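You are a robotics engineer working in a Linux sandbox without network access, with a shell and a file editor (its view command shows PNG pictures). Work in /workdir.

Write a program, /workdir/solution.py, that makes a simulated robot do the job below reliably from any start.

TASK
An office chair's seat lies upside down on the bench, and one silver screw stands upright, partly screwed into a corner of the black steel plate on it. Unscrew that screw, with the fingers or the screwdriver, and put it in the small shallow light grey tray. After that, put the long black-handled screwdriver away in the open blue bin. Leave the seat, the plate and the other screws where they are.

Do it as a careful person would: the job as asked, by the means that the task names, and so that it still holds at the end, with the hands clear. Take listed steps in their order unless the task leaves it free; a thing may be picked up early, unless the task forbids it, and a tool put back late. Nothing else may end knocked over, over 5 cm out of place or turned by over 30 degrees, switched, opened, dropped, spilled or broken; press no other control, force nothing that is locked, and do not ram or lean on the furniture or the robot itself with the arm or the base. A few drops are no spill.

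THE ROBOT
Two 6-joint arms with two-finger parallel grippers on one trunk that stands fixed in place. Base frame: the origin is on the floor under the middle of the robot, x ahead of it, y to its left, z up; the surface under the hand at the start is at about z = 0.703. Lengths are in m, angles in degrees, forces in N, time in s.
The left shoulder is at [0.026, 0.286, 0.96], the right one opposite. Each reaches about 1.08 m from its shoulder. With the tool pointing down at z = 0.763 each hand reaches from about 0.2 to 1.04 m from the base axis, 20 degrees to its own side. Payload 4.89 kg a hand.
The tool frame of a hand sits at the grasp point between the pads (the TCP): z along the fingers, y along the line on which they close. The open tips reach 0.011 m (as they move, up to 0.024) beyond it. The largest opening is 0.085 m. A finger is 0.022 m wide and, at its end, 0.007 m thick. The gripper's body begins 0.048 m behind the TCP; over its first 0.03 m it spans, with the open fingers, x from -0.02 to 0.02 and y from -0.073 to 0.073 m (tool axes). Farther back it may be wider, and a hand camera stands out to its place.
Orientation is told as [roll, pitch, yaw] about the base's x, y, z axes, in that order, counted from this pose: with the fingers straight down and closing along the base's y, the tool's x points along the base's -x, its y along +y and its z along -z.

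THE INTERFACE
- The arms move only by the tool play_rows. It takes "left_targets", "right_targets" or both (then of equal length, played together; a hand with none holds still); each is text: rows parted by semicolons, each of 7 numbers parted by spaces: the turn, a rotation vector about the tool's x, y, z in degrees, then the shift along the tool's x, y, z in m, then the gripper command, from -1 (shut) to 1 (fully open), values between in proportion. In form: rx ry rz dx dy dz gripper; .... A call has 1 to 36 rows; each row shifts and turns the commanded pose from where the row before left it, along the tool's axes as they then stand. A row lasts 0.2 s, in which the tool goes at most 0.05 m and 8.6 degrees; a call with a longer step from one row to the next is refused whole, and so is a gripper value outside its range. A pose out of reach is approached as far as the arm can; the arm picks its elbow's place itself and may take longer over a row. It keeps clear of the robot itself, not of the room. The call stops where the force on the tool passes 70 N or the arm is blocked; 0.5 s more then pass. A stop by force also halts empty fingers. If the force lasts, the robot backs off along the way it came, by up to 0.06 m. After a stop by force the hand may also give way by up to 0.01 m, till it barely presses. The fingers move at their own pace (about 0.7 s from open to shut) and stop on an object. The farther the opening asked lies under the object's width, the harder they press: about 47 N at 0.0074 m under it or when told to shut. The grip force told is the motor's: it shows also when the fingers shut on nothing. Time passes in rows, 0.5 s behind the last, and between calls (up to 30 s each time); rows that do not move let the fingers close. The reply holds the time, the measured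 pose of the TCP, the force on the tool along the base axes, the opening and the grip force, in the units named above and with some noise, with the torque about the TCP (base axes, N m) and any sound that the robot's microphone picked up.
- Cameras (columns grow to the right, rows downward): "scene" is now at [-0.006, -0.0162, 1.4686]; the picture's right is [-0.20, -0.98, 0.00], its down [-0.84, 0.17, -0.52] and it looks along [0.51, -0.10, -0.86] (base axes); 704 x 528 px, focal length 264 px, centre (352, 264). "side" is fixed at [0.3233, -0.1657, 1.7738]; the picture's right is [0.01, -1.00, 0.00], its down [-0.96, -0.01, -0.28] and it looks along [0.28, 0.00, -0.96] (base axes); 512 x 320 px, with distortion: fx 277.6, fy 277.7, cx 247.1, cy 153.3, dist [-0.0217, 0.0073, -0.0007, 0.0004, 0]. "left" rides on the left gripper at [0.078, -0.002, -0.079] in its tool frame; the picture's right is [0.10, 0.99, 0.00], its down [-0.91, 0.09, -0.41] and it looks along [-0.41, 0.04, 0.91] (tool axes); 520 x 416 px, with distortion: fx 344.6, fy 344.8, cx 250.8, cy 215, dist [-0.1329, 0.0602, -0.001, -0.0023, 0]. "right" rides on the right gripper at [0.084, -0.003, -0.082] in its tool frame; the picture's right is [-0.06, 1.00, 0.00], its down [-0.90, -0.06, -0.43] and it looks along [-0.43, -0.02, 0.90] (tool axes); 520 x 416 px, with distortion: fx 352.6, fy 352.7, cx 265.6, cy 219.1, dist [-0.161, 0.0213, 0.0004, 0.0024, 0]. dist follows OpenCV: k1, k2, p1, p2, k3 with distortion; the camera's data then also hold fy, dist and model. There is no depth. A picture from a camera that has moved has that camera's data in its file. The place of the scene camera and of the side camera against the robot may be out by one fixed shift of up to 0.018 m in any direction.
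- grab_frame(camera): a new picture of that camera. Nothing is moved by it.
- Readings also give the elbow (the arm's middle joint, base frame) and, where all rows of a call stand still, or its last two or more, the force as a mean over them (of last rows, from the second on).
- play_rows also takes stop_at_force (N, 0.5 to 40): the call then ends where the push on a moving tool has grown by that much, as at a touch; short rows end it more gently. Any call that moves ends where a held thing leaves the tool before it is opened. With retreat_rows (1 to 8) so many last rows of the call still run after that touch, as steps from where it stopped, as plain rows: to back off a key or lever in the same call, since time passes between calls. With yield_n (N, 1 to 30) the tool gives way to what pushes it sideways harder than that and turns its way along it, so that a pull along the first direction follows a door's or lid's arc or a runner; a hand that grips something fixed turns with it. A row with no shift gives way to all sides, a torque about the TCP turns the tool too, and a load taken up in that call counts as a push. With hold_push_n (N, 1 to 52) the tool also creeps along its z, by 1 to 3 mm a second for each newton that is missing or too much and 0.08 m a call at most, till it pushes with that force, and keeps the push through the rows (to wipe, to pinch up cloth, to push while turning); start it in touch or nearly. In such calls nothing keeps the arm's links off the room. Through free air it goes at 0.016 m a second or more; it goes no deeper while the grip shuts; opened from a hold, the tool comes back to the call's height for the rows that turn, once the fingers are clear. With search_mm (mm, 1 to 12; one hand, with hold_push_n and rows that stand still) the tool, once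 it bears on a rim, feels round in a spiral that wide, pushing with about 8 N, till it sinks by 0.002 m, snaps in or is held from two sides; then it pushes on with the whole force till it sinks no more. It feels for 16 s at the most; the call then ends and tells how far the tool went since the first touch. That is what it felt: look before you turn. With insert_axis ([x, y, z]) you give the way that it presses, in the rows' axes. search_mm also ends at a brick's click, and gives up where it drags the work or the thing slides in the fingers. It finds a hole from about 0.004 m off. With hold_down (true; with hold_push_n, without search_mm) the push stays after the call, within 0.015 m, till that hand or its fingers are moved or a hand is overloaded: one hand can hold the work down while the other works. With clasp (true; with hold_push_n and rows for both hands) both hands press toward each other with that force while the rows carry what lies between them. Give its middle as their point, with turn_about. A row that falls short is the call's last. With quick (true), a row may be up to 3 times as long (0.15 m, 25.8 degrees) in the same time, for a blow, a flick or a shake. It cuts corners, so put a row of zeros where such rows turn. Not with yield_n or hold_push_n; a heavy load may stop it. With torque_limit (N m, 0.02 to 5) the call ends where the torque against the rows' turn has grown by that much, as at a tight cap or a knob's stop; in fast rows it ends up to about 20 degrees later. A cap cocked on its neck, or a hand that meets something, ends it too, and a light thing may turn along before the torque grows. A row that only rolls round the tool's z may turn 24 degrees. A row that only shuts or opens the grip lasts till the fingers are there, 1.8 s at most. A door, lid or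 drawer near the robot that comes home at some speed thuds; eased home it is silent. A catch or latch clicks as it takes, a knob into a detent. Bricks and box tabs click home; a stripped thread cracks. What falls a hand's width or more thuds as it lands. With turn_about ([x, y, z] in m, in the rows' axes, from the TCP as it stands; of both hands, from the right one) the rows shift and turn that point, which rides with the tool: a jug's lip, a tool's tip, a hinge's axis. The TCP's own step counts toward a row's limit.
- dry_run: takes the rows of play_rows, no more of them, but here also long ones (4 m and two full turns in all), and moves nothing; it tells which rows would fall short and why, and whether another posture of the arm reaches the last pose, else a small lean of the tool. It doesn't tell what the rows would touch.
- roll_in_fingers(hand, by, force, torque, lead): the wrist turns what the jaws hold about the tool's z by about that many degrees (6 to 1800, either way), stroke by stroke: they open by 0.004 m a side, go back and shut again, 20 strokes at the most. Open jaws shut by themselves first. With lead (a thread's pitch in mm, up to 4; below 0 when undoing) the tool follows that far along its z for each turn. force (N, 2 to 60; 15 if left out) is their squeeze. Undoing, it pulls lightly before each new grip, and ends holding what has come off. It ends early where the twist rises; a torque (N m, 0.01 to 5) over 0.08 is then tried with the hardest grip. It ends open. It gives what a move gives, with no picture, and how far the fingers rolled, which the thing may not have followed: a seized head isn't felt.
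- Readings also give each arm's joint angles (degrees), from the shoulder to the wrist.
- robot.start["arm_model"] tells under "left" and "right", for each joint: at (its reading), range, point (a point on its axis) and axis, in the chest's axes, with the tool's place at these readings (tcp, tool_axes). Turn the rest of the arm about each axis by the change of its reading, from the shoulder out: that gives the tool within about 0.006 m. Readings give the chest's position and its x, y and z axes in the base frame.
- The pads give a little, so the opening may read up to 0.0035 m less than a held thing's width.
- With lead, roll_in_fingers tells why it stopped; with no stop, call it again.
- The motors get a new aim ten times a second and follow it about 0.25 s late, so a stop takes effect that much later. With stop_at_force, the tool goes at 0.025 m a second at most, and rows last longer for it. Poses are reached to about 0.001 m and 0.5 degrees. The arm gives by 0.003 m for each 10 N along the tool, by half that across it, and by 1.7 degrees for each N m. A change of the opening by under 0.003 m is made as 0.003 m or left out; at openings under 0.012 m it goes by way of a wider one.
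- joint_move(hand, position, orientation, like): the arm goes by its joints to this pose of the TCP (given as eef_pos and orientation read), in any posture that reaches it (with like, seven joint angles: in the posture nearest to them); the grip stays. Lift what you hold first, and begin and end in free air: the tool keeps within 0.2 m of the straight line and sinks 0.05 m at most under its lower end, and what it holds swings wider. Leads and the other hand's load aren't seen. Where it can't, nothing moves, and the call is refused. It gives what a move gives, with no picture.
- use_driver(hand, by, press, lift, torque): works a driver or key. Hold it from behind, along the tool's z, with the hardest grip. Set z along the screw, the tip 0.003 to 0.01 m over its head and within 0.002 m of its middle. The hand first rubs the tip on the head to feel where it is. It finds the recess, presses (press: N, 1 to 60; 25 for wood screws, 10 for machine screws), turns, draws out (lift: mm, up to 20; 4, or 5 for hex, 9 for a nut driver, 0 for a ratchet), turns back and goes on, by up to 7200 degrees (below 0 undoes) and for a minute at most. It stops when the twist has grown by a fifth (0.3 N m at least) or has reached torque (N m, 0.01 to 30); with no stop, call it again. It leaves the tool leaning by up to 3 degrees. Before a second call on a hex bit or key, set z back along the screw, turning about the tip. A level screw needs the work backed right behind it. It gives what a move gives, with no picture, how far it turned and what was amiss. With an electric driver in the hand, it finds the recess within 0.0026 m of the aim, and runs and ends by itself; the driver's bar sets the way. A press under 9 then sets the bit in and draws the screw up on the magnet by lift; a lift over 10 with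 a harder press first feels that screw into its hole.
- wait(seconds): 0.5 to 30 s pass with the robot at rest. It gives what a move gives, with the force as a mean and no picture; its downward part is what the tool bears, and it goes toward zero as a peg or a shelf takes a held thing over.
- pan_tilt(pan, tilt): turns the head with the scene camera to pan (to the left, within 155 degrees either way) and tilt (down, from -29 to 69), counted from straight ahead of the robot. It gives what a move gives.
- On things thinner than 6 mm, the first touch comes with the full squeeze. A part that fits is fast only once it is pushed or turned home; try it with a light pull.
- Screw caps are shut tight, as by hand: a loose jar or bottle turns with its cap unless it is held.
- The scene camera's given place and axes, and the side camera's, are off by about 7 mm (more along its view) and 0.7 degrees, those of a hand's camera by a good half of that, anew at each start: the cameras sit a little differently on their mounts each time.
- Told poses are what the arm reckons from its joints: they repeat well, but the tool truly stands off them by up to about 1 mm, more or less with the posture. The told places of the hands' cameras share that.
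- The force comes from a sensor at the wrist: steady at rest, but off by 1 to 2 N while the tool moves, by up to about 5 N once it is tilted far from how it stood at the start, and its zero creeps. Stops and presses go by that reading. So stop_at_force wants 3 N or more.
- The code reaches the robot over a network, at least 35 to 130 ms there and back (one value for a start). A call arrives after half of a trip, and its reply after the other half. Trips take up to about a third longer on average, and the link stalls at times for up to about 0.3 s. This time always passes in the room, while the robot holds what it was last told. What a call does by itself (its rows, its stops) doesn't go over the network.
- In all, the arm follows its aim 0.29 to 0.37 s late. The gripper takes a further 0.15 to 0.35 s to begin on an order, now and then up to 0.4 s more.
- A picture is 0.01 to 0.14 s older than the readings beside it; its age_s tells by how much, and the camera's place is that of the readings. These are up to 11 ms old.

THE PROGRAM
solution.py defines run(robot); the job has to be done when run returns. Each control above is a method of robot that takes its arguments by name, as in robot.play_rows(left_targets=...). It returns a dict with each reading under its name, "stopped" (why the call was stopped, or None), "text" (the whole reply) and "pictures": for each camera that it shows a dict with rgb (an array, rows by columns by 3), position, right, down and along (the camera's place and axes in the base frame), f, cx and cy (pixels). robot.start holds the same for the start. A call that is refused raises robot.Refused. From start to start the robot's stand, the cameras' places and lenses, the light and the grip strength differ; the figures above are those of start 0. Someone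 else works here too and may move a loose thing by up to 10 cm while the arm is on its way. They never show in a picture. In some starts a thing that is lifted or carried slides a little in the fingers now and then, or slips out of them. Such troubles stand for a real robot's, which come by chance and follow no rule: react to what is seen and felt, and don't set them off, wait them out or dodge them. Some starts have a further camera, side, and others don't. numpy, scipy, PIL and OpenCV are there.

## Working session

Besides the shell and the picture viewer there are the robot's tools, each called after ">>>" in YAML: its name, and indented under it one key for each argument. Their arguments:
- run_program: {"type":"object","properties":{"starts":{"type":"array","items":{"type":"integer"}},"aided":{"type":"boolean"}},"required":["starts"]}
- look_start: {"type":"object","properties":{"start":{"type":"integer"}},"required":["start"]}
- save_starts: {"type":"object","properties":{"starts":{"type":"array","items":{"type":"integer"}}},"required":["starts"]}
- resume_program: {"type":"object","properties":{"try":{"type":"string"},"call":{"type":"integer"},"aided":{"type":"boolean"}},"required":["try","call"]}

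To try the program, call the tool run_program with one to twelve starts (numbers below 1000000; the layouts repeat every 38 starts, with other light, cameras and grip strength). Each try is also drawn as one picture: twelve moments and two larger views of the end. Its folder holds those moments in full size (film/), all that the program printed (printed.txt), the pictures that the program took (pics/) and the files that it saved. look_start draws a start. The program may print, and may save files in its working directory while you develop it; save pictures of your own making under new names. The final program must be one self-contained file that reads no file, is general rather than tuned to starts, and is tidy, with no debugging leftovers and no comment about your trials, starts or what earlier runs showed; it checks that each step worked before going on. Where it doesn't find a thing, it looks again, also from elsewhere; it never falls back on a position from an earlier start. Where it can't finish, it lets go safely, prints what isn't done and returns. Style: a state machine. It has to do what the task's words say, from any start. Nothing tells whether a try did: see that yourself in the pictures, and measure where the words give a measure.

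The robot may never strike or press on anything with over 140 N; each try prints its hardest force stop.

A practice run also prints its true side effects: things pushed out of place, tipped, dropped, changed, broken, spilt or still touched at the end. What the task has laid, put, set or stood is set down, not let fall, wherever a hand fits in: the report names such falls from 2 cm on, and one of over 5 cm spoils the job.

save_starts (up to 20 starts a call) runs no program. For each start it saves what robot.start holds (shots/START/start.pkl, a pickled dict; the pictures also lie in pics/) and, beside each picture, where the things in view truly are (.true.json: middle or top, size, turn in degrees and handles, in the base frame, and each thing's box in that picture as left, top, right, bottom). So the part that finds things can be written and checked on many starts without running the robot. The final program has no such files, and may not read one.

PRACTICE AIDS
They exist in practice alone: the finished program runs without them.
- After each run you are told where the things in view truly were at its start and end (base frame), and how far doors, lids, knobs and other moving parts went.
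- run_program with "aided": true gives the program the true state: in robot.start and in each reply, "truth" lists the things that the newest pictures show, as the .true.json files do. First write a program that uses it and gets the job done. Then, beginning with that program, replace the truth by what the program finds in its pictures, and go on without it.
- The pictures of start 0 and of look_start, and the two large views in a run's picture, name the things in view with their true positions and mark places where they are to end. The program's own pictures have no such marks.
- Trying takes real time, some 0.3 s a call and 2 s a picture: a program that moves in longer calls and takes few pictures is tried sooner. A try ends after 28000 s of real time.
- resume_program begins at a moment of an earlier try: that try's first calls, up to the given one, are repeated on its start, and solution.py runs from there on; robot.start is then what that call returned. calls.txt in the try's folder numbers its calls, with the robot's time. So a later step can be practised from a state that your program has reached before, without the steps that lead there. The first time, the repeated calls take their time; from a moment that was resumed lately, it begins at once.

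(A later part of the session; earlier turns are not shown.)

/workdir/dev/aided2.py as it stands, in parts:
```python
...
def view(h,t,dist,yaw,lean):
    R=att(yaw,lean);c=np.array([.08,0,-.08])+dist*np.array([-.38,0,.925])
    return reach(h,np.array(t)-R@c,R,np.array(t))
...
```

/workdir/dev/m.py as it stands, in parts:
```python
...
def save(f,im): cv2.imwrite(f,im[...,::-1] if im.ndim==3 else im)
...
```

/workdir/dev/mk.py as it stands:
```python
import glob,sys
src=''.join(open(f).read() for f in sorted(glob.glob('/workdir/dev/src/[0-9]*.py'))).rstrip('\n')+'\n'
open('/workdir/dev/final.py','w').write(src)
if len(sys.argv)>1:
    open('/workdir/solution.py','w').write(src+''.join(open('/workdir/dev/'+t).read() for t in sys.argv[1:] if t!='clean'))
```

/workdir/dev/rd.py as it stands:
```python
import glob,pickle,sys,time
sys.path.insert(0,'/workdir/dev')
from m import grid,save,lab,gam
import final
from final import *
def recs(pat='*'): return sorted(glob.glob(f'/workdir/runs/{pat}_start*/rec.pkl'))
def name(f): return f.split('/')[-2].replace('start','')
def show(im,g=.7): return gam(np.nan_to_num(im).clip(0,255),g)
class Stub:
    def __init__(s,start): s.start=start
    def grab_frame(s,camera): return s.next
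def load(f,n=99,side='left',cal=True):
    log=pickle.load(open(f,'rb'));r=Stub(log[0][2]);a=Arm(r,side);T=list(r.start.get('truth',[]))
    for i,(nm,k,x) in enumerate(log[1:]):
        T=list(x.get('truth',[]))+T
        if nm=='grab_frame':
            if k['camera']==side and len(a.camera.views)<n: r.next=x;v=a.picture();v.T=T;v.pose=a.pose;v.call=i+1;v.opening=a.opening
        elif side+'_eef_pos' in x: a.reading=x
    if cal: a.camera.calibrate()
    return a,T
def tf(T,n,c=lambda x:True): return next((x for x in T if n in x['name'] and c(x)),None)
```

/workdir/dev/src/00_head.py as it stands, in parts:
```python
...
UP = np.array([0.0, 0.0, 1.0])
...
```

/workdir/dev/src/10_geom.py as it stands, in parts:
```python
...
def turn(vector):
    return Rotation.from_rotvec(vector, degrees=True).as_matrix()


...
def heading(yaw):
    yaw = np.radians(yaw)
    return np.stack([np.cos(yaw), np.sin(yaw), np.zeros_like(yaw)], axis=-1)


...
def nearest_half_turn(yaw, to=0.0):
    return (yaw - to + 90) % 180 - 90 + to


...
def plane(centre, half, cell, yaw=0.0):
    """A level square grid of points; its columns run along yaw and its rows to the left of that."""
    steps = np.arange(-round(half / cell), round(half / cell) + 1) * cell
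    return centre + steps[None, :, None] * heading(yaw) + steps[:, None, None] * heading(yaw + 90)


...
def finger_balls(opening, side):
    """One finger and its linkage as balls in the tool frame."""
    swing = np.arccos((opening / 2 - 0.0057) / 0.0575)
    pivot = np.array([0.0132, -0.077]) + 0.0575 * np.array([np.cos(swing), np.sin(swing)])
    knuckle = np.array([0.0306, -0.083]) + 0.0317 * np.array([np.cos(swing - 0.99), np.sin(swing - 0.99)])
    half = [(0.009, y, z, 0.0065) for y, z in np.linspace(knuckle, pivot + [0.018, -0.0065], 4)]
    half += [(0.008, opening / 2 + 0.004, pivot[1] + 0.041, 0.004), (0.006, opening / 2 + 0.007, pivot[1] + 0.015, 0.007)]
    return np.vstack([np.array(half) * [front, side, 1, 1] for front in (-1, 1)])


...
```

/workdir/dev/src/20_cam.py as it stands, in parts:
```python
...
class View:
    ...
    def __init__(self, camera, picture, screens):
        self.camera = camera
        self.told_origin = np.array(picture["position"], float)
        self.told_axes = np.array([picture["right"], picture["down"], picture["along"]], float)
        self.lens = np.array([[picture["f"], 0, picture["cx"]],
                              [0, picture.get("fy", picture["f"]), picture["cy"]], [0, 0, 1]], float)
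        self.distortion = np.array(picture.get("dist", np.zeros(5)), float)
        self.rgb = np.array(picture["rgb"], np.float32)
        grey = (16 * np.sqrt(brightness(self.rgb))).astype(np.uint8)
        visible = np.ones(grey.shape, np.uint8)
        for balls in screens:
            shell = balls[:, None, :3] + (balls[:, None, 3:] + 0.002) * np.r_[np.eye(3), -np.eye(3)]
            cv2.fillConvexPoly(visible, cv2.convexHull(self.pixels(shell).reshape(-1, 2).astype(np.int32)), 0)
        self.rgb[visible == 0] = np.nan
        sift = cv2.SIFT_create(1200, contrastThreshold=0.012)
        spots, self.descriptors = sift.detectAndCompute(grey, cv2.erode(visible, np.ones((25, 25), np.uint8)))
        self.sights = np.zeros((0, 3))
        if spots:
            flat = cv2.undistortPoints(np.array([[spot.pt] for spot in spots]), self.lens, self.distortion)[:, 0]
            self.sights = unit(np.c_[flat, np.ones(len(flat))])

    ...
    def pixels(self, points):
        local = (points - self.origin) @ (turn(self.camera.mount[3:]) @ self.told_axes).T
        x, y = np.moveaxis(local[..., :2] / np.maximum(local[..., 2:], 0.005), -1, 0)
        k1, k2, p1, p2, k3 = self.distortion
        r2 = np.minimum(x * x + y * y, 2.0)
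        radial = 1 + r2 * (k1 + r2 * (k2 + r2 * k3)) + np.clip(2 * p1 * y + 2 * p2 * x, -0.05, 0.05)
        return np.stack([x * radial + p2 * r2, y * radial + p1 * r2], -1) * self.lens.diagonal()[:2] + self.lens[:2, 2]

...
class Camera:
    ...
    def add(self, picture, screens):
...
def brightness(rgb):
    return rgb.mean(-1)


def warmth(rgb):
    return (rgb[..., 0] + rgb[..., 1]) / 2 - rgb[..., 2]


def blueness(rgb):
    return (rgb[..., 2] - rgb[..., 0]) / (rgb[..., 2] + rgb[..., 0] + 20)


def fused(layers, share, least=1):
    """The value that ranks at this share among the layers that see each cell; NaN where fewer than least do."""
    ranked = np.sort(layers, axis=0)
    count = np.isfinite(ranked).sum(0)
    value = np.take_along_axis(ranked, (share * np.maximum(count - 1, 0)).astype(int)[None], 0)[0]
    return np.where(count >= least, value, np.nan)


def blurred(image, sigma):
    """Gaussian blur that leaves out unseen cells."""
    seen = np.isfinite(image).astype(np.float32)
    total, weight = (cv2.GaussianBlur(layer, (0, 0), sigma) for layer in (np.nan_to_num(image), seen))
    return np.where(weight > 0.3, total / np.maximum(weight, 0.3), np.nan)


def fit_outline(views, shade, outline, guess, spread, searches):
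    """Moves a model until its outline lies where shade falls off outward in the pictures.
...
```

View /workdir/v/a.png

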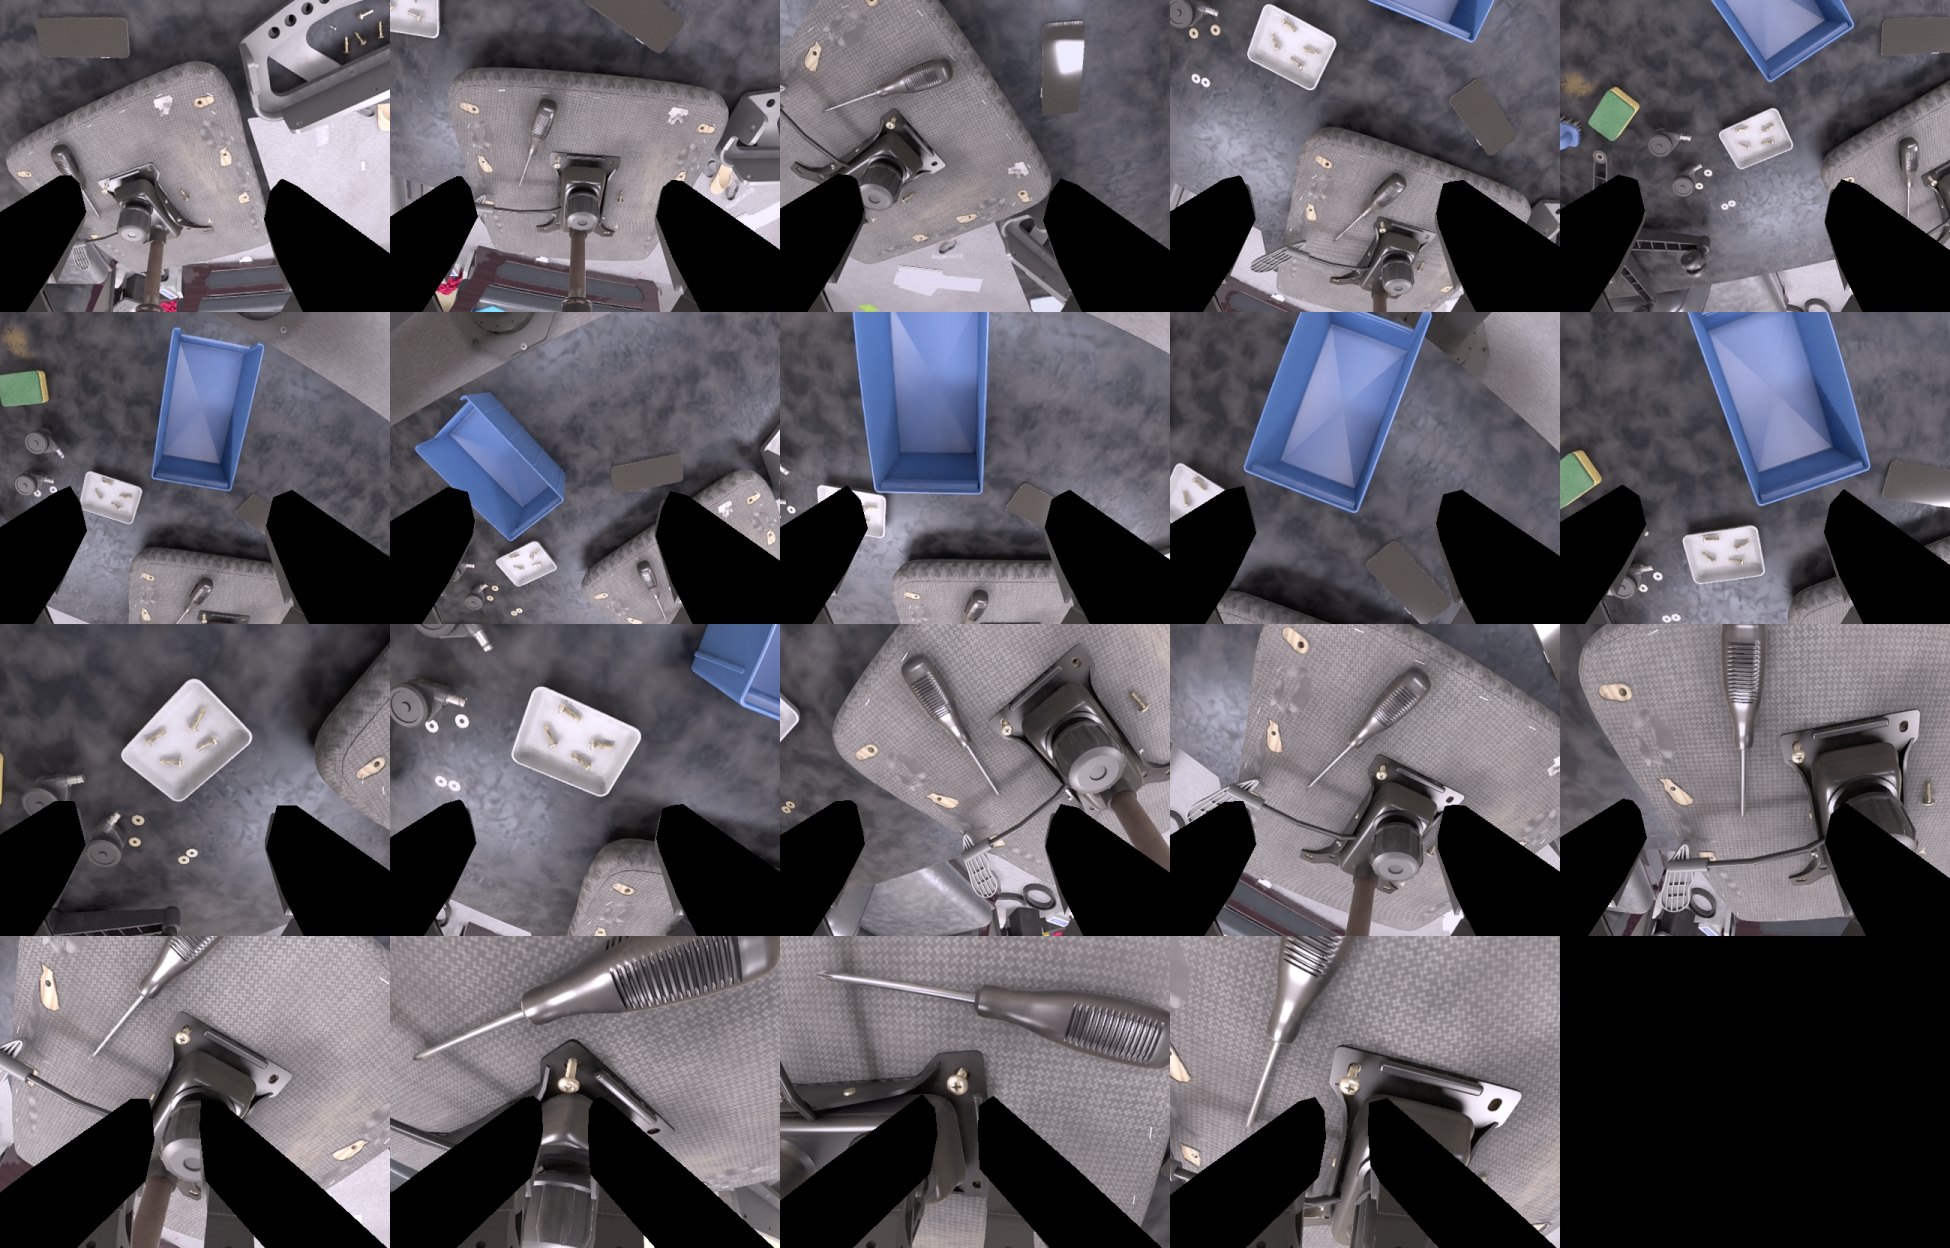

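```bash
cd /workdir/dev && python - <<'EOF'
s=open('src/10_geom.py').read()
s=s.replace("""    half += [(0.008, opening / 2 + 0.004, pivot[1] + 0.041, 0.004), (0.006, opening / 2 + 0.007, pivot[1] + 0.015, 0.007)]
""","""    half += [(0.008, opening / 2 + 0.004, pivot[1] + rise, 0.004) for rise in (0.005, 0.023, 0.041)]
    half += [(0.012, 0.0132, -0.07, 0.008)]
""")
open('src/10_geom.py','w').write(s)
s=open('src/20_cam.py').read()
s=s.replace("(balls[:, None, 3:] + 0.002)","(balls[:, None, 3:] + 0.003)")
open('src/20_cam.py','w').write(s)
EOF
cat > src/30_see.py <<'EOF'

# ---------------------------------------------------------------- finding things

BENCH_ABOUT = 0.70
SCREW_LENGTH, HEAD_RADIUS, HEAD_DOME = 0.029, 0.0067, 0.003


def densest_level(cloud, low, high):
    """The height between low and high at which most points lie, or None if too few do."""
    heights = cloud[(cloud[:, 2] > low) & (cloud[:, 2] < high), 2]
    level = max(np.arange(low, high, 0.001), key=lambda z: np.sum(np.abs(heights - z) < 0.003))
    heights = heights[np.abs(heights - level) < 0.004]
    return np.median(heights) if len(heights) >= 8 else None


def peaks(score, count, apart):
    """The cells of the highest peaks, best first."""
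    score = np.nan_to_num(score, nan=-9.0).astype(np.float32)
    rows, columns = np.nonzero(score == cv2.dilate(score, np.ones((apart, apart), np.uint8)))
    return [(rows[k], columns[k]) for k in np.argsort(-score[rows, columns])[:count]]


def around(image, radius):
    """The image's values at twelve places on a circle round each cell."""
    return np.array([np.roll(image, shift, (0, 1))
                     for shift in np.round(radius * heading(np.arange(0, 360, 30))[:, :2]).astype(int)])


def find_upright_screws(views, cloud, seat):
    """Likely screw heads, best first: small bright discs that stand above the seat at the edge of something black."""
    cell, found = 0.0015, []
    fabric = cloud[np.abs(cloud[:, 2] - seat) < 0.004]
    for rise in np.arange(0.014, 0.032, 0.004):
        grid = plane(np.median(fabric, axis=0) + rise * UP, 0.3, cell)
        colours = np.array([view.colours(grid) for view in views])
        light = fused(brightness(colours), 0.2, least=3)
        tint = fused(warmth(colours), 0.3, least=3)
        ring = around(blurred(light, 0.002 / cell), 0.012 / cell)
        black = np.sort(around(blurred(light, 0.005 / cell), 0.03 / cell), axis=0)
        warm = blurred(tint, 0.003 / cell) - around(blurred(tint, 0.003 / cell), 0.013 / cell).mean(0)
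        disc = blurred(light, 0.003 / cell)
        score = (np.log((disc + 10) / (ring.max(0) / 2 + ring.mean(0) / 2 + 10)) + np.clip(warm / (disc + 20), -1, 0.1) * 3
                 + np.minimum(np.log((black[8] + 10) / (black[2] + 10)), 0.6))
        on_seat = cKDTree(fabric[:, :2]).query(grid[::8, ::8, :2], k=[15])[0][..., 0] < 0.15
        score[~np.kron(on_seat, np.ones((8, 8), bool))[:len(score), :len(score)]] = np.nan
        found += [(score[peak], grid[peak]) for peak in peaks(score, 4, 15)]
    found.sort(key=lambda item: -item[0])
    return [(score, head) for k, (score, head) in enumerate(found)
            if all(np.linalg.norm(head - better) > 0.025 for _, better in found[:k])]


def plate_direction(views, head, seat):
    """The yaw from the screw toward the middle of the black plate."""
    yaws = np.arange(0, 360, 5)
    ring = np.r_[head[:2], seat + 0.005] + heading(yaws)[:, None] * np.linspace(0.022, 0.04, 8)[:, None]
    light = np.nanmean(fused([brightness(view.colours(ring)) for view in views], 0.5), axis=1)
    dark = light < (np.nanpercentile(light, 10) + np.nanpercentile(light, 80)) / 2
    return yaws[np.argmax(np.maximum(0, np.cos(np.radians(yaws[:, None] - yaws))) @ dark)]


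def fit_screw_head(views, head):
    """The middle of the screw head's rim, and the share of that rim that was seen."""
    normals = heading(np.arange(0, 360, 10))
    return fit_outline(views, lambda rgb: np.sqrt(np.abs(brightness(rgb) + 2 * warmth(rgb))),
                       lambda centre: (centre + HEAD_RADIUS * normals, normals), head, [0.01] * 3, (0.005, 0.003, 0.002))

EOF
python mk.py; cat > t_screw.py <<'EOF'
from rd import *
for f in recs('009'):
    a,T=load(f,7);c=a.camera;s=tf(T,'machine screw',lambda x:x['tilt']<10);top=np.array([*s['centre'][:2],s['foot_top_z'][1]])
    b=densest_level(c.cloud,.66,.74);seat=densest_level(c.cloud,b+.03,b+.15);t=time.time()
    C=find_upright_screws(c.views,c.cloud,seat);t=time.time()-t;h=C[0][1]
    print(name(f),'bench %.1f seat %.1f'%((b-tf(T,'parts bin')['foot_top_z'][0])*1e3,(seat-b)*1e3),[(round(float(x[0]),2),*((x[1]-top)*1e3).round().astype(int).tolist()) for x in C[:2]],'dir',plate_direction(c.views,h,seat)-s['yaw']-136,'%.1fs'%t,end=' ')
    a,T=load(f);h,q=fit_screw_head(a.camera.views[-4:],h);print(((h-top)*1e3).round(1),'%.2f'%q,plate_direction(a.camera.views[-4:],h,seat)-s['yaw']-136)
EOF
python t_screw.py
```

```text
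009_152 bench -1.3 seat 75.8 [(1.86, -1, 0, -3), (1.0, -149, 217, -7)] dir 11.0 0.5s [ 0.4  0.2 -3.2] 0.76 1.0
009_153 bench 1.6 seat 74.6 [(2.23, -2, -1, -1), (0.99, -68, 163, -9)] dir 6.0 0.5s [-0.4 -0.3 -2.5] 0.81 6.0
009_154 bench -0.4 seat 74.8 [(1.9, -2, 0, -3), (0.96, -53, 167, -11)] dir 6.0 0.5s [-0.  -0.1 -2.7] 0.86 11.0
009_155 bench 0.9 seat 75.0 [(1.92, -3, 1, -1), (1.22, 52, -133, -9)] dir 14.0 0.5s [-0.1 -0.2 -2. ] 0.86 9.0
009_156 bench -1.4 seat 75.6 [(2.07, -1, 0, -3), (1.12, 66, 27, 5)] dir 7.0 0.5s [-0.7  0.2 -2.4] 0.85 7.0
009_157 bench -0.4 seat 76.4 [(2.11, -1, 0, -1), (1.11, 58, -138, 3)] dir 6.0 0.5s [ 0.4  0.7 -0.5] 0.87 6.0
009_158 bench 0.0 seat 75.1 [(1.97, -2, -2, -2), (0.89, 53, -131, -6)] dir 18.0 0.5s [-0.5 -0.2 -1.6] 0.88 8.0
009_159 bench 0.7 seat 74.6 [(2.08, -1, -1, -3), (1.01, -165, 152, -11)] dir 5.0 0.5s [ 0.2 -0.2 -2.6] 0.87 5.0
009_160 bench -0.3 seat 74.6 [(2.04, -2, 0, -3), (1.06, 87, -137, -3)] dir 13.0 0.5s [-0.1  0.4 -2.1] 0.85 8.0
009_161 bench -2.0 seat 76.8 [(1.67, -2, 1, -2), (1.06, 194, -95, -6)] dir 18.0 0.5s [ 0.8  0.3 -1.7] 0.77 13.0
009_162 bench -0.3 seat 75.3 [(1.92, 1, -1, -2), (1.16, 71, 24, 2)] dir 21.0 0.5s [ 0.2  0.  -1.4] 0.84 6.0
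009_163 bench 1.4 seat 74.3 [(2.2, 0, -2, -1), (1.09, 71, 22, 3)] dir 10.0 0.5s [ 0.5 -0.2 -2.2] 0.87 10.0
```

```bash
cd /workdir/dev && cat > cache.py <<'EOF'
from rd import *
D={}
for f in recs('009'): D[name(f)]=load(f)
EOF
python -c "
from cache import *
ims=[]
for n,(a,T) in D.items():
    d=tf(T,'driver');g=plane(np.array(d['centre'])+[0,0,.002],.125,.0002,d['yaw'])[475:776]
    for v in a.camera.views[12:16]:
        c=v.colours(g);ims.append(c/np.nanmedian(c,axis=(0,1))*100)
m=np.nanmean(ims,0);o=[show(x) for x in (m,ims[3],ims[14])]
for x in o:
    for s in range(-120,121,10): x[:12 if s%50 else 30,625+s*5]=(255,255,0)
    for s in range(-25,26,5): x[150+s*5,::25]=(255,0,0)
save('../v/a.png',grid(o,1))
for n,(a,T) in D.items():
    s=tf(T,'machine screw',lambda x:x['tilt']<10);top=np.array([*s['centre'][:2],s['foot_top_z'][1]])
    g=plane(top-[0,0,.02],.08,.0005);L=blurred(np.sqrt(fused([brightness(v.colours(g)) for v in a.camera.views[-4:]],.5)),3)
    gy,gx=np.gradient(L);G=gx+1j*gy;print(n,(np.degrees(np.angle(np.nansum(G**4/(abs(G)**2+1e-9))))/4-s['yaw']-90+45)%90-45,end=' ')
" 2>&1 | grep -v -i warn
```

```text
009_152 -1.0249329 009_153 -2.145523 009_154 2.6435928 009_155 2.3837662 009_156 -0.85362244 009_157 0.08401489 009_158 -2.1632538 009_159 0.1511612 009_160 5.7816315 009_161 1.0102615 009_162 2.0456314 009_163 -0.4902954 
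```

View /workdir/v/a.png

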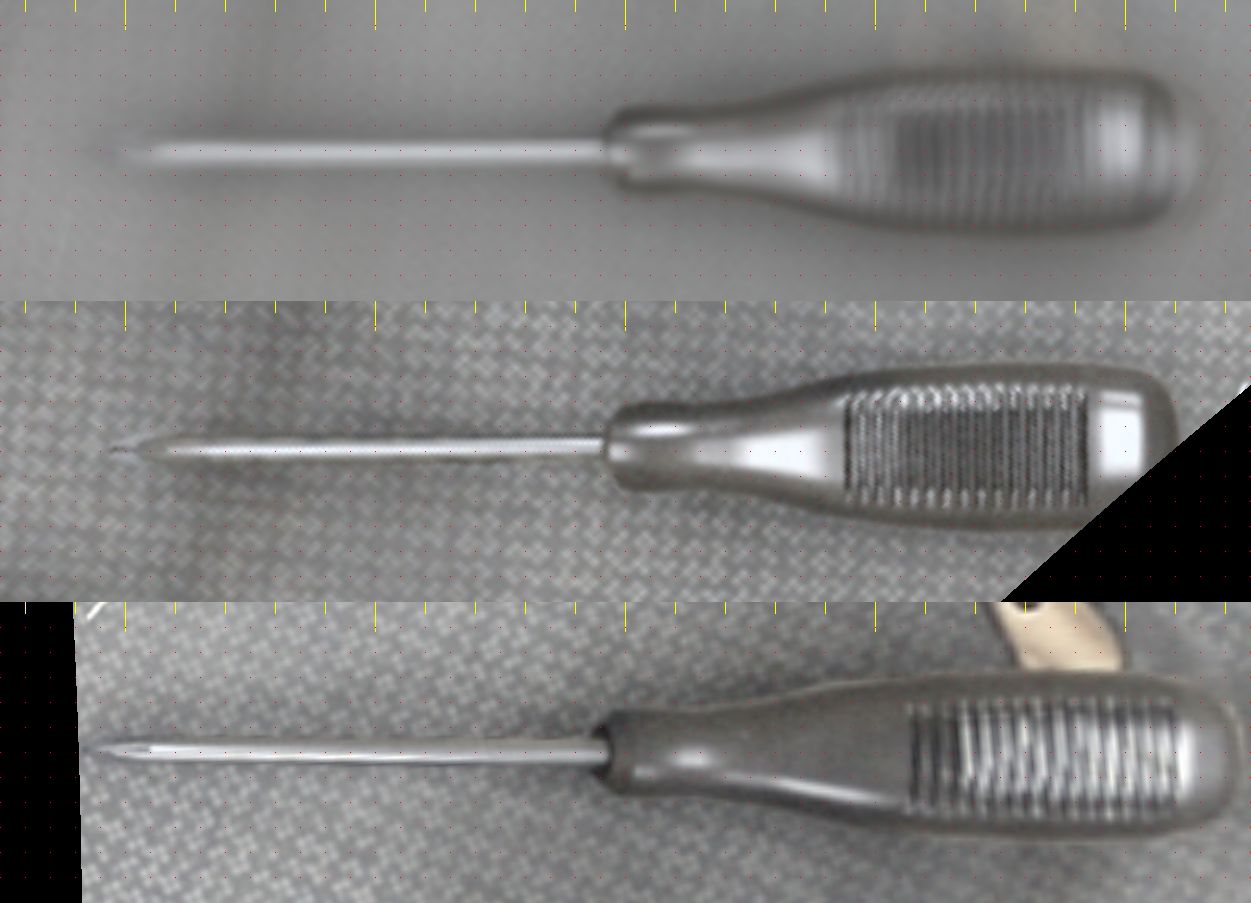

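```bash
cd /workdir/dev && python - <<'EOF'
s=open('src/30_see.py').read()
i=s.index('def plate_direction');j=s.index('def fit_screw_head')
s=s[:i]+'''def slopes(image):
    """The image's gradient as complex numbers."""
    down, right = np.gradient(image)
    return np.nan_to_num(right + 1j * down)


def plate_diagonal(views, head, seat):
    """The yaw that halves the plate's corner, pointing inward from the screw."""
    foot, yaws = np.r_[head[:2], seat + 0.005], np.arange(0, 360, 5)
    ring = foot + heading(yaws)[:, None] * np.linspace(0.022, 0.04, 8)[:, None]
    light = fused([brightness(view.colours(ring)).mean(1) for view in views], 0.5)
    dark = light < (np.nanpercentile(light, 10) + np.nanpercentile(light, 80)) / 2
    inward = yaws[np.argmax(np.maximum(0, np.cos(np.radians(yaws[:, None] - yaws))) @ dark)]
    edges = slopes(blurred(np.sqrt(fused([brightness(view.colours(plane(foot, 0.07, 0.001))) for view in views], 0.5)), 1.5))
    diagonal = np.angle(np.sum(edges ** 4 / (np.abs(edges) ** 2 + 1e-9)), deg=True) / 4 + 45
    return (inward + np.clip((diagonal - inward + 45) % 90 - 45, -15, 15) + 180) % 360 - 180


'''+s[j:]
s=s.replace('''SCREW_LENGTH, HEAD_RADIUS, HEAD_DOME = 0.029, 0.0067, 0.003
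''','''SCREW_LENGTH, HEAD_RADIUS, HEAD_DOME = 0.029, 0.0067, 0.002
TRAY_SIZE = (0.10, 0.13, 0.022)
BIN_SIZE = (0.235, 0.15, 0.125)
BIN_LIP = 0.53
# The screwdriver's radius from its tip to its butt, counted from its middle.
DRIVER_PROFILE = np.array([(-0.106, 0.0025), (-0.004, 0.0025), (-0.002, 0.0085), (0.02, 0.0085), (0.052, 0.016),
                           (0.075, 0.017), (0.102, 0.016), (0.109, 0.011), (0.111, 0.0)])

# An open box: the middle of its rim, the yaw of its length, and its size at the rim.
Box = namedtuple("Box", "top yaw length width")
''')
s+='''
def rectangles(mask, grid):
    """For each patch of the mask, the box that encloses it and the share of that box that it fills."""
    cell = np.linalg.norm(grid[0, 1] - grid[0, 0])
    mask = cv2.morphologyEx(mask.astype(np.uint8), cv2.MORPH_OPEN, np.ones((3, 3), np.uint8))
    for contour in cv2.findContours(mask, cv2.RETR_EXTERNAL, cv2.CHAIN_APPROX_SIMPLE)[0]:
        middle, (length, width), yaw = cv2.minAreaRect(contour)
        if length < width:
            length, width, yaw = width, length, yaw + 90
        if width * cell > 0.05:
            box = Box(grid[0, 0] + cell * np.r_[middle, 0], nearest_half_turn(yaw), length * cell, width * cell)
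            yield box, cv2.contourArea(contour) / (length * width)


def fit_box(views, shade, box, spread, searches, dip=0.0):
    """Fits a box's rim, whose near side lies lower by dip. Returns the box and the share of the rim that was seen."""
    along = np.tile(np.linspace(-0.38, 0.38, 14), 4)
    ahead, left = heading(np.repeat([0, 90, 180, 270], 14)).T[:2].round()

    def outline(parameters):
        yaw, length, width = parameters[3:]
        points = np.c_[(ahead / 2 + left * along) * length, (left / 2 + ahead * along) * width, -dip * (ahead < 0)]
        axes = turn(yaw * UP).T
        return parameters[:3] + points @ axes, np.c_[ahead, left] @ axes[:2]

    found, seen = fit_outline(views, shade, outline, [*box.top, *box[1:]], spread, searches)
    return Box(found[:3], *found[3:]), seen


def find_tray(views, centre, half, bench):
    """The tray: a light rectangle of its size at the height of its rim."""
    grid = plane(np.r_[centre[:2], bench + TRAY_SIZE[2]], half, 0.003)
    light = fused([view.colours(grid).min(-1) for view in views], 0.34)
    for threshold in np.nanpercentile(light, 99.7) * np.arange(0.8, 0.29, -0.07):
        for box, filled in rectangles(light > threshold, grid):
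            if filled > 0.85 and np.allclose([box.width, box.length], TRAY_SIZE[:2], rtol=0.15):
                box = Box(box.top, nearest_half_turn(box.yaw + 90), *TRAY_SIZE[:2])
                tray, seen = fit_box(views, lambda rgb: np.sqrt(rgb.min(-1)), box,
                                     (0.02, 0.02, 0.002, 10, 0.005, 0.005), (0.015, 0.005))
                if seen > 0.6:
                    return tray
    return None


def find_bin(views, centre, half, bench):
    """The bin, roughly: a blue rectangle of about its size."""
    grid = plane(np.r_[centre[:2], bench + 0.9 * BIN_SIZE[2]], half, 0.004)
    blue = blurred(fused([blueness(view.colours(grid)) for view in views], 0.2), 1)
    usual, bluest = np.nanpercentile(blue, [35, 99.5])
    for share in (0.5, 0.35, 0.65):
        for box, filled in rectangles(blue > usual + share * max(bluest - usual, 0.25), grid):
            if filled > 0.75 and np.allclose([box.length, box.width], BIN_SIZE[:2], rtol=0.3):
                return box
    return None


def driver_outline():
    """Points on the screwdriver's outline and ribs in its own frame, and the way that each edge faces (complex)."""
    profile = DRIVER_PROFILE @ [1, 1j]
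    edges = [(point, (end - start) * 1j) for start, end in zip(profile, profile[1:])
             for point in np.linspace(start, end, int(abs(end - start) / 0.002) + 4)[1:-1]]
    edges += [(along + 1j * across, 1) for along in np.arange(0.052, 0.095, 0.003) for across in (0.002, 0.007)]
    points, facing = np.r_[edges, np.conj(edges)].T
    return points, facing / np.abs(facing)


def find_driver(views, centre, half, floor):
    """The best match of the screwdriver's edges above this floor: its score, its middle and the yaw to its butt."""
    cell = 0.001
    grid = plane(np.r_[centre[:2], floor + DRIVER_REST], half, cell)
    field, count = 0, 0
    for view in views:
        light = blurred(np.sqrt(brightness(view.colours(grid))), 0.8)
        edges = slopes(light)
        field, count = field + edges ** 2 / (np.abs(edges) ** 2 + 0.12 ** 2), count + np.isfinite(light)
    field = field / np.maximum(count, min(len(views), 2))
    field = np.dstack([field.real, field.imag]).astype(np.float32)
    points, facing = driver_outline()
    coarse = cv2.GaussianBlur(field, (0, 0), 1.5)[::3, ::3]
    fine = cv2.GaussianBlur(field, (0, 0), 0.7)

    def sweep(yaw):
        spin = np.exp(1j * np.radians(yaw))
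        template, cells = np.zeros((81, 81), complex), np.round(points * spin / (3 * cell)) + 40 + 40j
        np.add.at(template, (cells.imag.astype(int), cells.real.astype(int)), (facing * spin) ** 2)
        score = sum(cv2.filter2D(coarse[..., k], -1, part, borderType=cv2.BORDER_CONSTANT)
                    for k, part in enumerate((template.real, template.imag)))
        _, best, _, (column, row) = cv2.minMaxLoc(score)
        return best, 3 * (column + 1j * row), yaw

    def refine(_, place, yaw):
        along, across, yaws = (axis.ravel() for axis in np.mgrid[-9:9.1, -3:3.1:0.5, yaw - 3:yaw + 3.1:0.5])
        spin = np.exp(1j * np.radians(yaws))[:, None]
        places = place + (along + 1j * across)[:, None] * spin
        cells = (places + points * spin / cell).astype(np.complex64)
        seen = cv2.remap(fine, cells.real.copy(), cells.imag.copy(), cv2.INTER_LINEAR) @ [1, -1j]
        score = (seen * (facing * spin) ** 2).real.mean(1)
        best = score.argmax()
        return score[best], grid[0, 0] + cell * np.r_[places[best].real, places[best].imag, 0], yaws[best]

    starts = sorted(map(sweep, range(-180, 180, 3)), key=lambda start: -start[0])[:6]
    return max(itertools.starmap(refine, starts), key=lambda match: match[0])

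'''
s=s.replace("# An open box","DRIVER_REST = 0.014\n\n# An open box").replace("0.0)])\n\nDRIVER_REST","0.0)])\nDRIVER_REST")
open('src/30_see.py','w').write(s)
EOF
python mk.py; cat > t_all.py <<'EOF'
from rd import *
np.set_printoptions(precision=1,suppress=True,linewidth=200)
def be(b,t):
    if b is None: return None
    a=t['yaw']+90;return np.r_[(b.top-[*t['centre'][:2],t['foot_top_z'][1]])@turn(a*UP)*1e3,b.yaw-a,(b.length-t['size'][1])*1e3,(b.width-t['size'][0])*1e3]
def de(r,d): return '%.2f %s'%(r[0],np.r_[(r[1]-d['centre'])@turn(d['yaw']*UP)*1e3,(r[2]-d['yaw']+180)%360-180])
if __name__=='__main__':
  O=[[],[],[]]
  for f in recs('009'):
    a,T=load(f,7);c=a.camera;A,T=load(f);V=A.camera.views;W=np.array([.65,0,0])
    b=densest_level(c.cloud,.66,.74);seat=densest_level(c.cloud,b+.03,b+.15);B=densest_level(A.camera.cloud,.66,.74);S=densest_level(A.camera.cloud,b+.03,b+.15)
    t=find_tray(c.views,W,.5,b);tt=tf(T,'screw tray');O[0].append((name(f),be(t,tt),be(find_tray(V[10:11],t.top,.2,B),tt)))
    bn=find_bin(c.views,W,.5,b);tb=tf(T,'parts bin');bf,q=fit_box(V[7:10],blueness,bn,(.03,.03,.02,15,.03,.03),(.025,.01,.004),.47*.125);O[1].append((name(f),be(bn,tb),be(bf,tb),'%.2f'%q))
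    d=tf(T,'driver');t0=time.time();r=find_driver(c.views,np.array([.88,.12]),.3,seat);t0=time.time()-t0
    O[2].append((name(f),de(r,d),de(find_driver(V[12:15],r[1],.16,S),d),de(find_driver(V[14:15],r[1],.16,S),d),'none %.2f'%find_driver(c.views,np.array([.5,-.2]),.28,b)[0],'%.1fs'%t0))
  for o in O:
    for x in o: print(*x)
EOF
python t_all.py
```

```text
009_152 [ 1.  -0.3 -2.9 -0.2  2.1  2.3] [ 0.2  0.4 -2.3 -0.3  0.9  0.8]
009_153 [-0.7  0.   1.  -0.1  2.7  2.5] [-1.1  0.7  0.8 -0.1  1.   0.8]
009_154 [-0.5  0.3 -2.7  0.1  3.4  3.1] [-0.5  0.7 -0.4  0.1  1.2  0.8]
009_155 [-0.4  0.4 -1.8  0.5  2.9  2.5] [-1.1  0.7  0.3  0.5  0.6  0.6]
009_156 [-0.1  1.  -2.8  0.3  2.6  2.2] [-0.2  1.2  0.4  0.2  0.9  0.8]
009_157 [ 2.   0.4 -1.   0.6  3.7  3.2] [ 1.3  0.5 -0.5  0.5  1.8  1.7]
009_158 [-0.1 -0.2 -2.5 -0.6  3.5  3.7] [-0.4  0.5 -0.5 -0.4  1.4  1.5]
009_159 [ 1.4 -0.9 -1.3 -0.3  2.2  1.8] [ 0.3 -0.3  0.5 -0.4  0.6  0.3]
009_160 [-0.5  0.2 -3.6  0.4  2.1  1.9] [-0.9  0.7  0.   0.4  0.2  0. ]
009_161 [ 0.9 -0.8 -2.7  0.1  2.4  2. ] [ 0.4  0.1 -0.4  0.2  0.8  0.7]
009_162 [-0.  -0.4 -2.4 -0.1  4.   3.9] [-0.1  0.1  0.4 -0.1  1.6  1.7]
009_163 [ 0.4 -1.1 -0.9  0.1  1.6  1.4] [ 0.3 -0.2 -0.6  0.1  0.4  0.5]
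009_152 [ 1.8  0.1 -6.8  0.   0.9  5.5] [ 0.6 -0.2 -4.3 -0.1  3.3  3.5] 0.64
009_153 [ 1.1 -1.1 -6.9 -0.1  1.7 11.9] [ 2.1 -0.6  0.4  0.1 -3.   1.8] 0.98
009_154 [  0.9   2.  -15.9   1.    3.1  13.3] [-0.3 -0.   0.2  0.4  2.2  2.5] 1.00
009_155 [  2.4   3.7 -17.6  -0.2   4.6  11.3] [ 2.2 -0.3 -1.2 -0.3 -2.7  2.8] 0.92
009_156 [ -0.4  -2.  -19.9   0.7   4.3  15.3] [ 2.   0.6 -0.4  0.1 -3.1  2.3] 0.95
009_157 [  3.7   0.7 -11.9   0.2   4.3  14. ] [ 3.6 -1.2  0.4  0.2 -2.5 -2. ] 0.96
009_158 [  1.8  -0.4 -19.5   1.2   6.1  17.2] [ 3.2 -2.5  0.4  0.3 -3.5 -1.6] 1.00
009_159 [  3.9   3.  -20.8   0.2   4.6  11. ] [ 4.3 -2.1  0.2  0.5 -4.5 -1.6] 0.93
009_160 [ -2.    2.  -19.8   1.    7.   16. ] [ 0.3  0.8 -0.8 -0.4  1.2  2.3] 0.89
009_161 [  0.6   0.6 -17.5   0.3   3.2   8.6] [ 0.3 -0.6 -0.6  0.5  2.5  2.4] 0.78
009_162 [ 0.6 -0.4 -3.8  0.4  2.9  8.2] [-1.6 -0.5  0.4  0.2  6.4  3.3] 0.97
009_163 [ 0.6 -0.8 -8.1  0.1  2.7 11.6] [-0.4 -1.8 -0.3  0.   3.2 -1.6] 0.94
009_152 0.43 [ 2.   0.2  0.5 -0.5] 0.57 [-0.8 -0.5 -0.2  0. ] 0.63 [-0.8 -0.5 -0.2 -0.5] none 0.33 1.0s
009_153 0.40 [ 2.  -0.6  3.3 -1.5] 0.58 [0.1 0.  1.3 0.5] 0.63 [0.1 0.  1.3 0.5] none 0.34 1.0s
009_154 0.43 [ 2.2 -0.4  0.4 -1. ] 0.57 [1.1 0.  0.1 0. ] 0.63 [ 1.1 -0.5  0.1  0. ] none 0.32 1.0s
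009_155 0.41 [4.7 1.2 1.9 2. ] 0.50 [4.3 0.4 0.8 0.5] 0.56 [5.3 0.4 0.8 0.5] none 0.34 0.9s
009_156 0.40 [5.  2.5 0.2 2.5] 0.51 [4. 1. 1. 0.] 0.57 [3.9 0.5 1.  0.5] none 0.29 1.0s
009_157 0.37 [5.1 5.6 2.1 4. ] 0.50 [2.9 1.9 1.9 0. ] 0.57 [3.  2.1 1.9 0. ] none 0.31 0.9s
009_158 0.42 [31.4  1.3  1.2  0.5] 0.59 [1.1 0.2 0.9 0. ] 0.65 [1.2 0.2 0.9 0. ] none 0.36 0.9s
009_159 0.43 [ 7.  -0.3  1.4  1. ] 0.54 [ 3.9 -0.7  1.5  0. ] 0.59 [ 3.9 -0.5  1.5  0. ] none 0.33 0.9s
009_160 0.42 [6.4 3.9 0.2 3. ] 0.55 [ 3.4  1.   0.8 -0.5] 0.60 [ 3.   1.   0.8 -0.5] none 0.31 1.0s
009_161 0.42 [25.3 -0.4  0.9 -1.5] 0.57 [-1.   0.3  1.3  0. ] 0.58 [-2.   0.3  1.3  0. ] none 0.30 1.1s
009_162 0.39 [ 2.   1.3  1.  -1. ] 0.57 [ 0.3  0.9  1.2 -0.5] 0.62 [ 0.3  0.9  1.2 -0.5] none 0.33 0.9s
009_163 0.40 [ 1.  -0.5  1.6 -1.5] 0.59 [ 0.2 -0.1  0.7  0.5] 0.61 [-0.4 -0.6  0.7  0. ] none 0.35 0.8s
```

```bash
cd /workdir/dev && cat > t_bin.py <<'EOF'
from t_all import *
D=[(load(f,7),load(f)) for f in recs('009')]
for nm,sh in (('b-r',lambda c:c[...,2]-c[...,0]),('b-.7r',lambda c:c[...,2]-.7*c[...,0]),('sqrt b-.75r',lambda c:np.sqrt(c[...,2])-.8*np.sqrt(c[...,0]))):
    E=[]
    for (a,_),(A,T) in D:
        c=a.camera;b=densest_level(c.cloud,.66,.74);bn=find_bin(c.views,np.array([.65,0,0]),.5,b);tb=tf(T,'parts bin')
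        bf,q=fit_box(A.camera.views[7:10]+A.camera.views[5:6]*0,sh,bn,(.03,.03,.02,15,.03,.03),(.025,.01,.004),.47*.125);E.append([*be(bf,tb),q*10])
    print(nm);print(np.array(E).T)
(a,_),(A,T)=D[2];tb=tf(T,'parts bin');ims=[]
for (a,_),(A,T) in D[2],D[7]:
  tb=tf(T,'parts bin');W,L,H=tb['size'];o=np.array([*tb['centre'][:2],tb['foot_top_z'][0]])
  for v in A.camera.views[7:10]:
    im=cv2.resize(show(v.rgb,1),None,fx=2,fy=2,interpolation=cv2.INTER_CUBIC)
    P=np.r_[np.linspace([-L/2,W/2,H],[L/2,W/2,H],20),np.linspace([-L/2,-W/2,H],[L/2,-W/2,H],20),np.linspace([L/2,-W/2,H],[L/2,W/2,H],20),np.linspace([-L/2,-W/2,.53*H],[-L/2,W/2,.53*H],20)]@turn((tb['yaw']+90)*UP).T+o
    for p in v.pixels(P): cv2.circle(im,tuple((p*2+.5).round().astype(int).tolist()),1,(255,255,0),-1)
    ims.append(im[:560,200:840])
save('../v/a.png',grid(ims,3))
EOF
python t_bin.py
```

```text
b-r
[[-0.2 -0.6 -0.2 -0.2 -0.5  1.   0.5  1.6  0.5  0.7 -1.3 -0.2]
 [ 0.3 -0.4  0.1 -0.1  0.8  1.1 -0.1 -0.1  0.9 -0.4 -0.4 -0.1]
 [-1.  -0.3 -0.3 -0.9 -0.7 -0.1 -0.8 -1.  -1.   0.5  0.2 -0.7]
 [-0.2  0.1  0.5 -0.3  0.2  0.2  0.3  0.5 -0.5  0.5  0.2  0. ]
 [ 0.7  0.1 -0.5 -0.2 -0.1  0.4 -0.2 -1.  -1.2 -0.7  2.9  1. ]
 [ 0.2 -0.3  0.   0.4  0.4 -0.1  1.   0.6  0.4  0.   0.5 -0.2]
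 [10.  10.  10.  10.  10.  10.  10.  10.  10.  10.  10.  10. ]]
b-.7r
[[-0.3 -0.6 -0.2 -0.2 -0.5  1.1  0.5  1.6  0.5  0.6 -1.2 -0.2]
 [ 0.2 -0.5  0.1 -0.1  0.7  1.  -0.1 -0.2  0.9 -0.4 -0.4 -0.1]
 [-1.1  0.  -0.3 -0.7 -0.6  0.3 -0.4 -0.8 -0.4  0.6  0.3 -0.4]
 [-0.1  0.1  0.5 -0.3  0.1  0.2  0.3  0.5 -0.5  0.5  0.2 -0. ]
 [ 0.4 -0.6 -0.9 -0.7 -0.5 -0.2 -0.7 -1.5 -1.9 -1.   2.4  0.5]
 [-0.2 -0.8 -0.3 -0.  -0.1 -0.6  0.5 -0.  -0.4 -0.4  0.3 -0.7]
 [10.  10.  10.  10.  10.  10.  10.  10.  10.  10.   9.9 10. ]]
sqrt b-.75r
[[-0.1 -0.6 -0.3 -0.2 -0.5  1.1  0.5  1.7  0.4  0.6 -1.2 -0.3]
 [ 0.2 -0.6 -0.1 -0.2  0.6  1.1 -0.2 -0.3  0.9 -0.4 -0.6 -0.2]
 [-1.2  0.1 -0.3 -1.1 -0.4 -0.1 -0.2 -0.9 -0.6  0.4  0.2 -0.7]
 [-0.1  0.1  0.5 -0.3  0.1  0.3  0.3  0.5 -0.5  0.5  0.1  0. ]
 [ 2.1  1.4  1.1  1.3  1.   1.7  1.   0.4  0.2  0.8  4.4  2.7]
 [ 1.5  1.1  1.6  1.8  1.2  1.3  2.   1.8  1.3  1.2  2.1  0.9]
 [10.   9.9 10.  10.  10.  10.  10.   9.9 10.  10.   9.9 10. ]]
```

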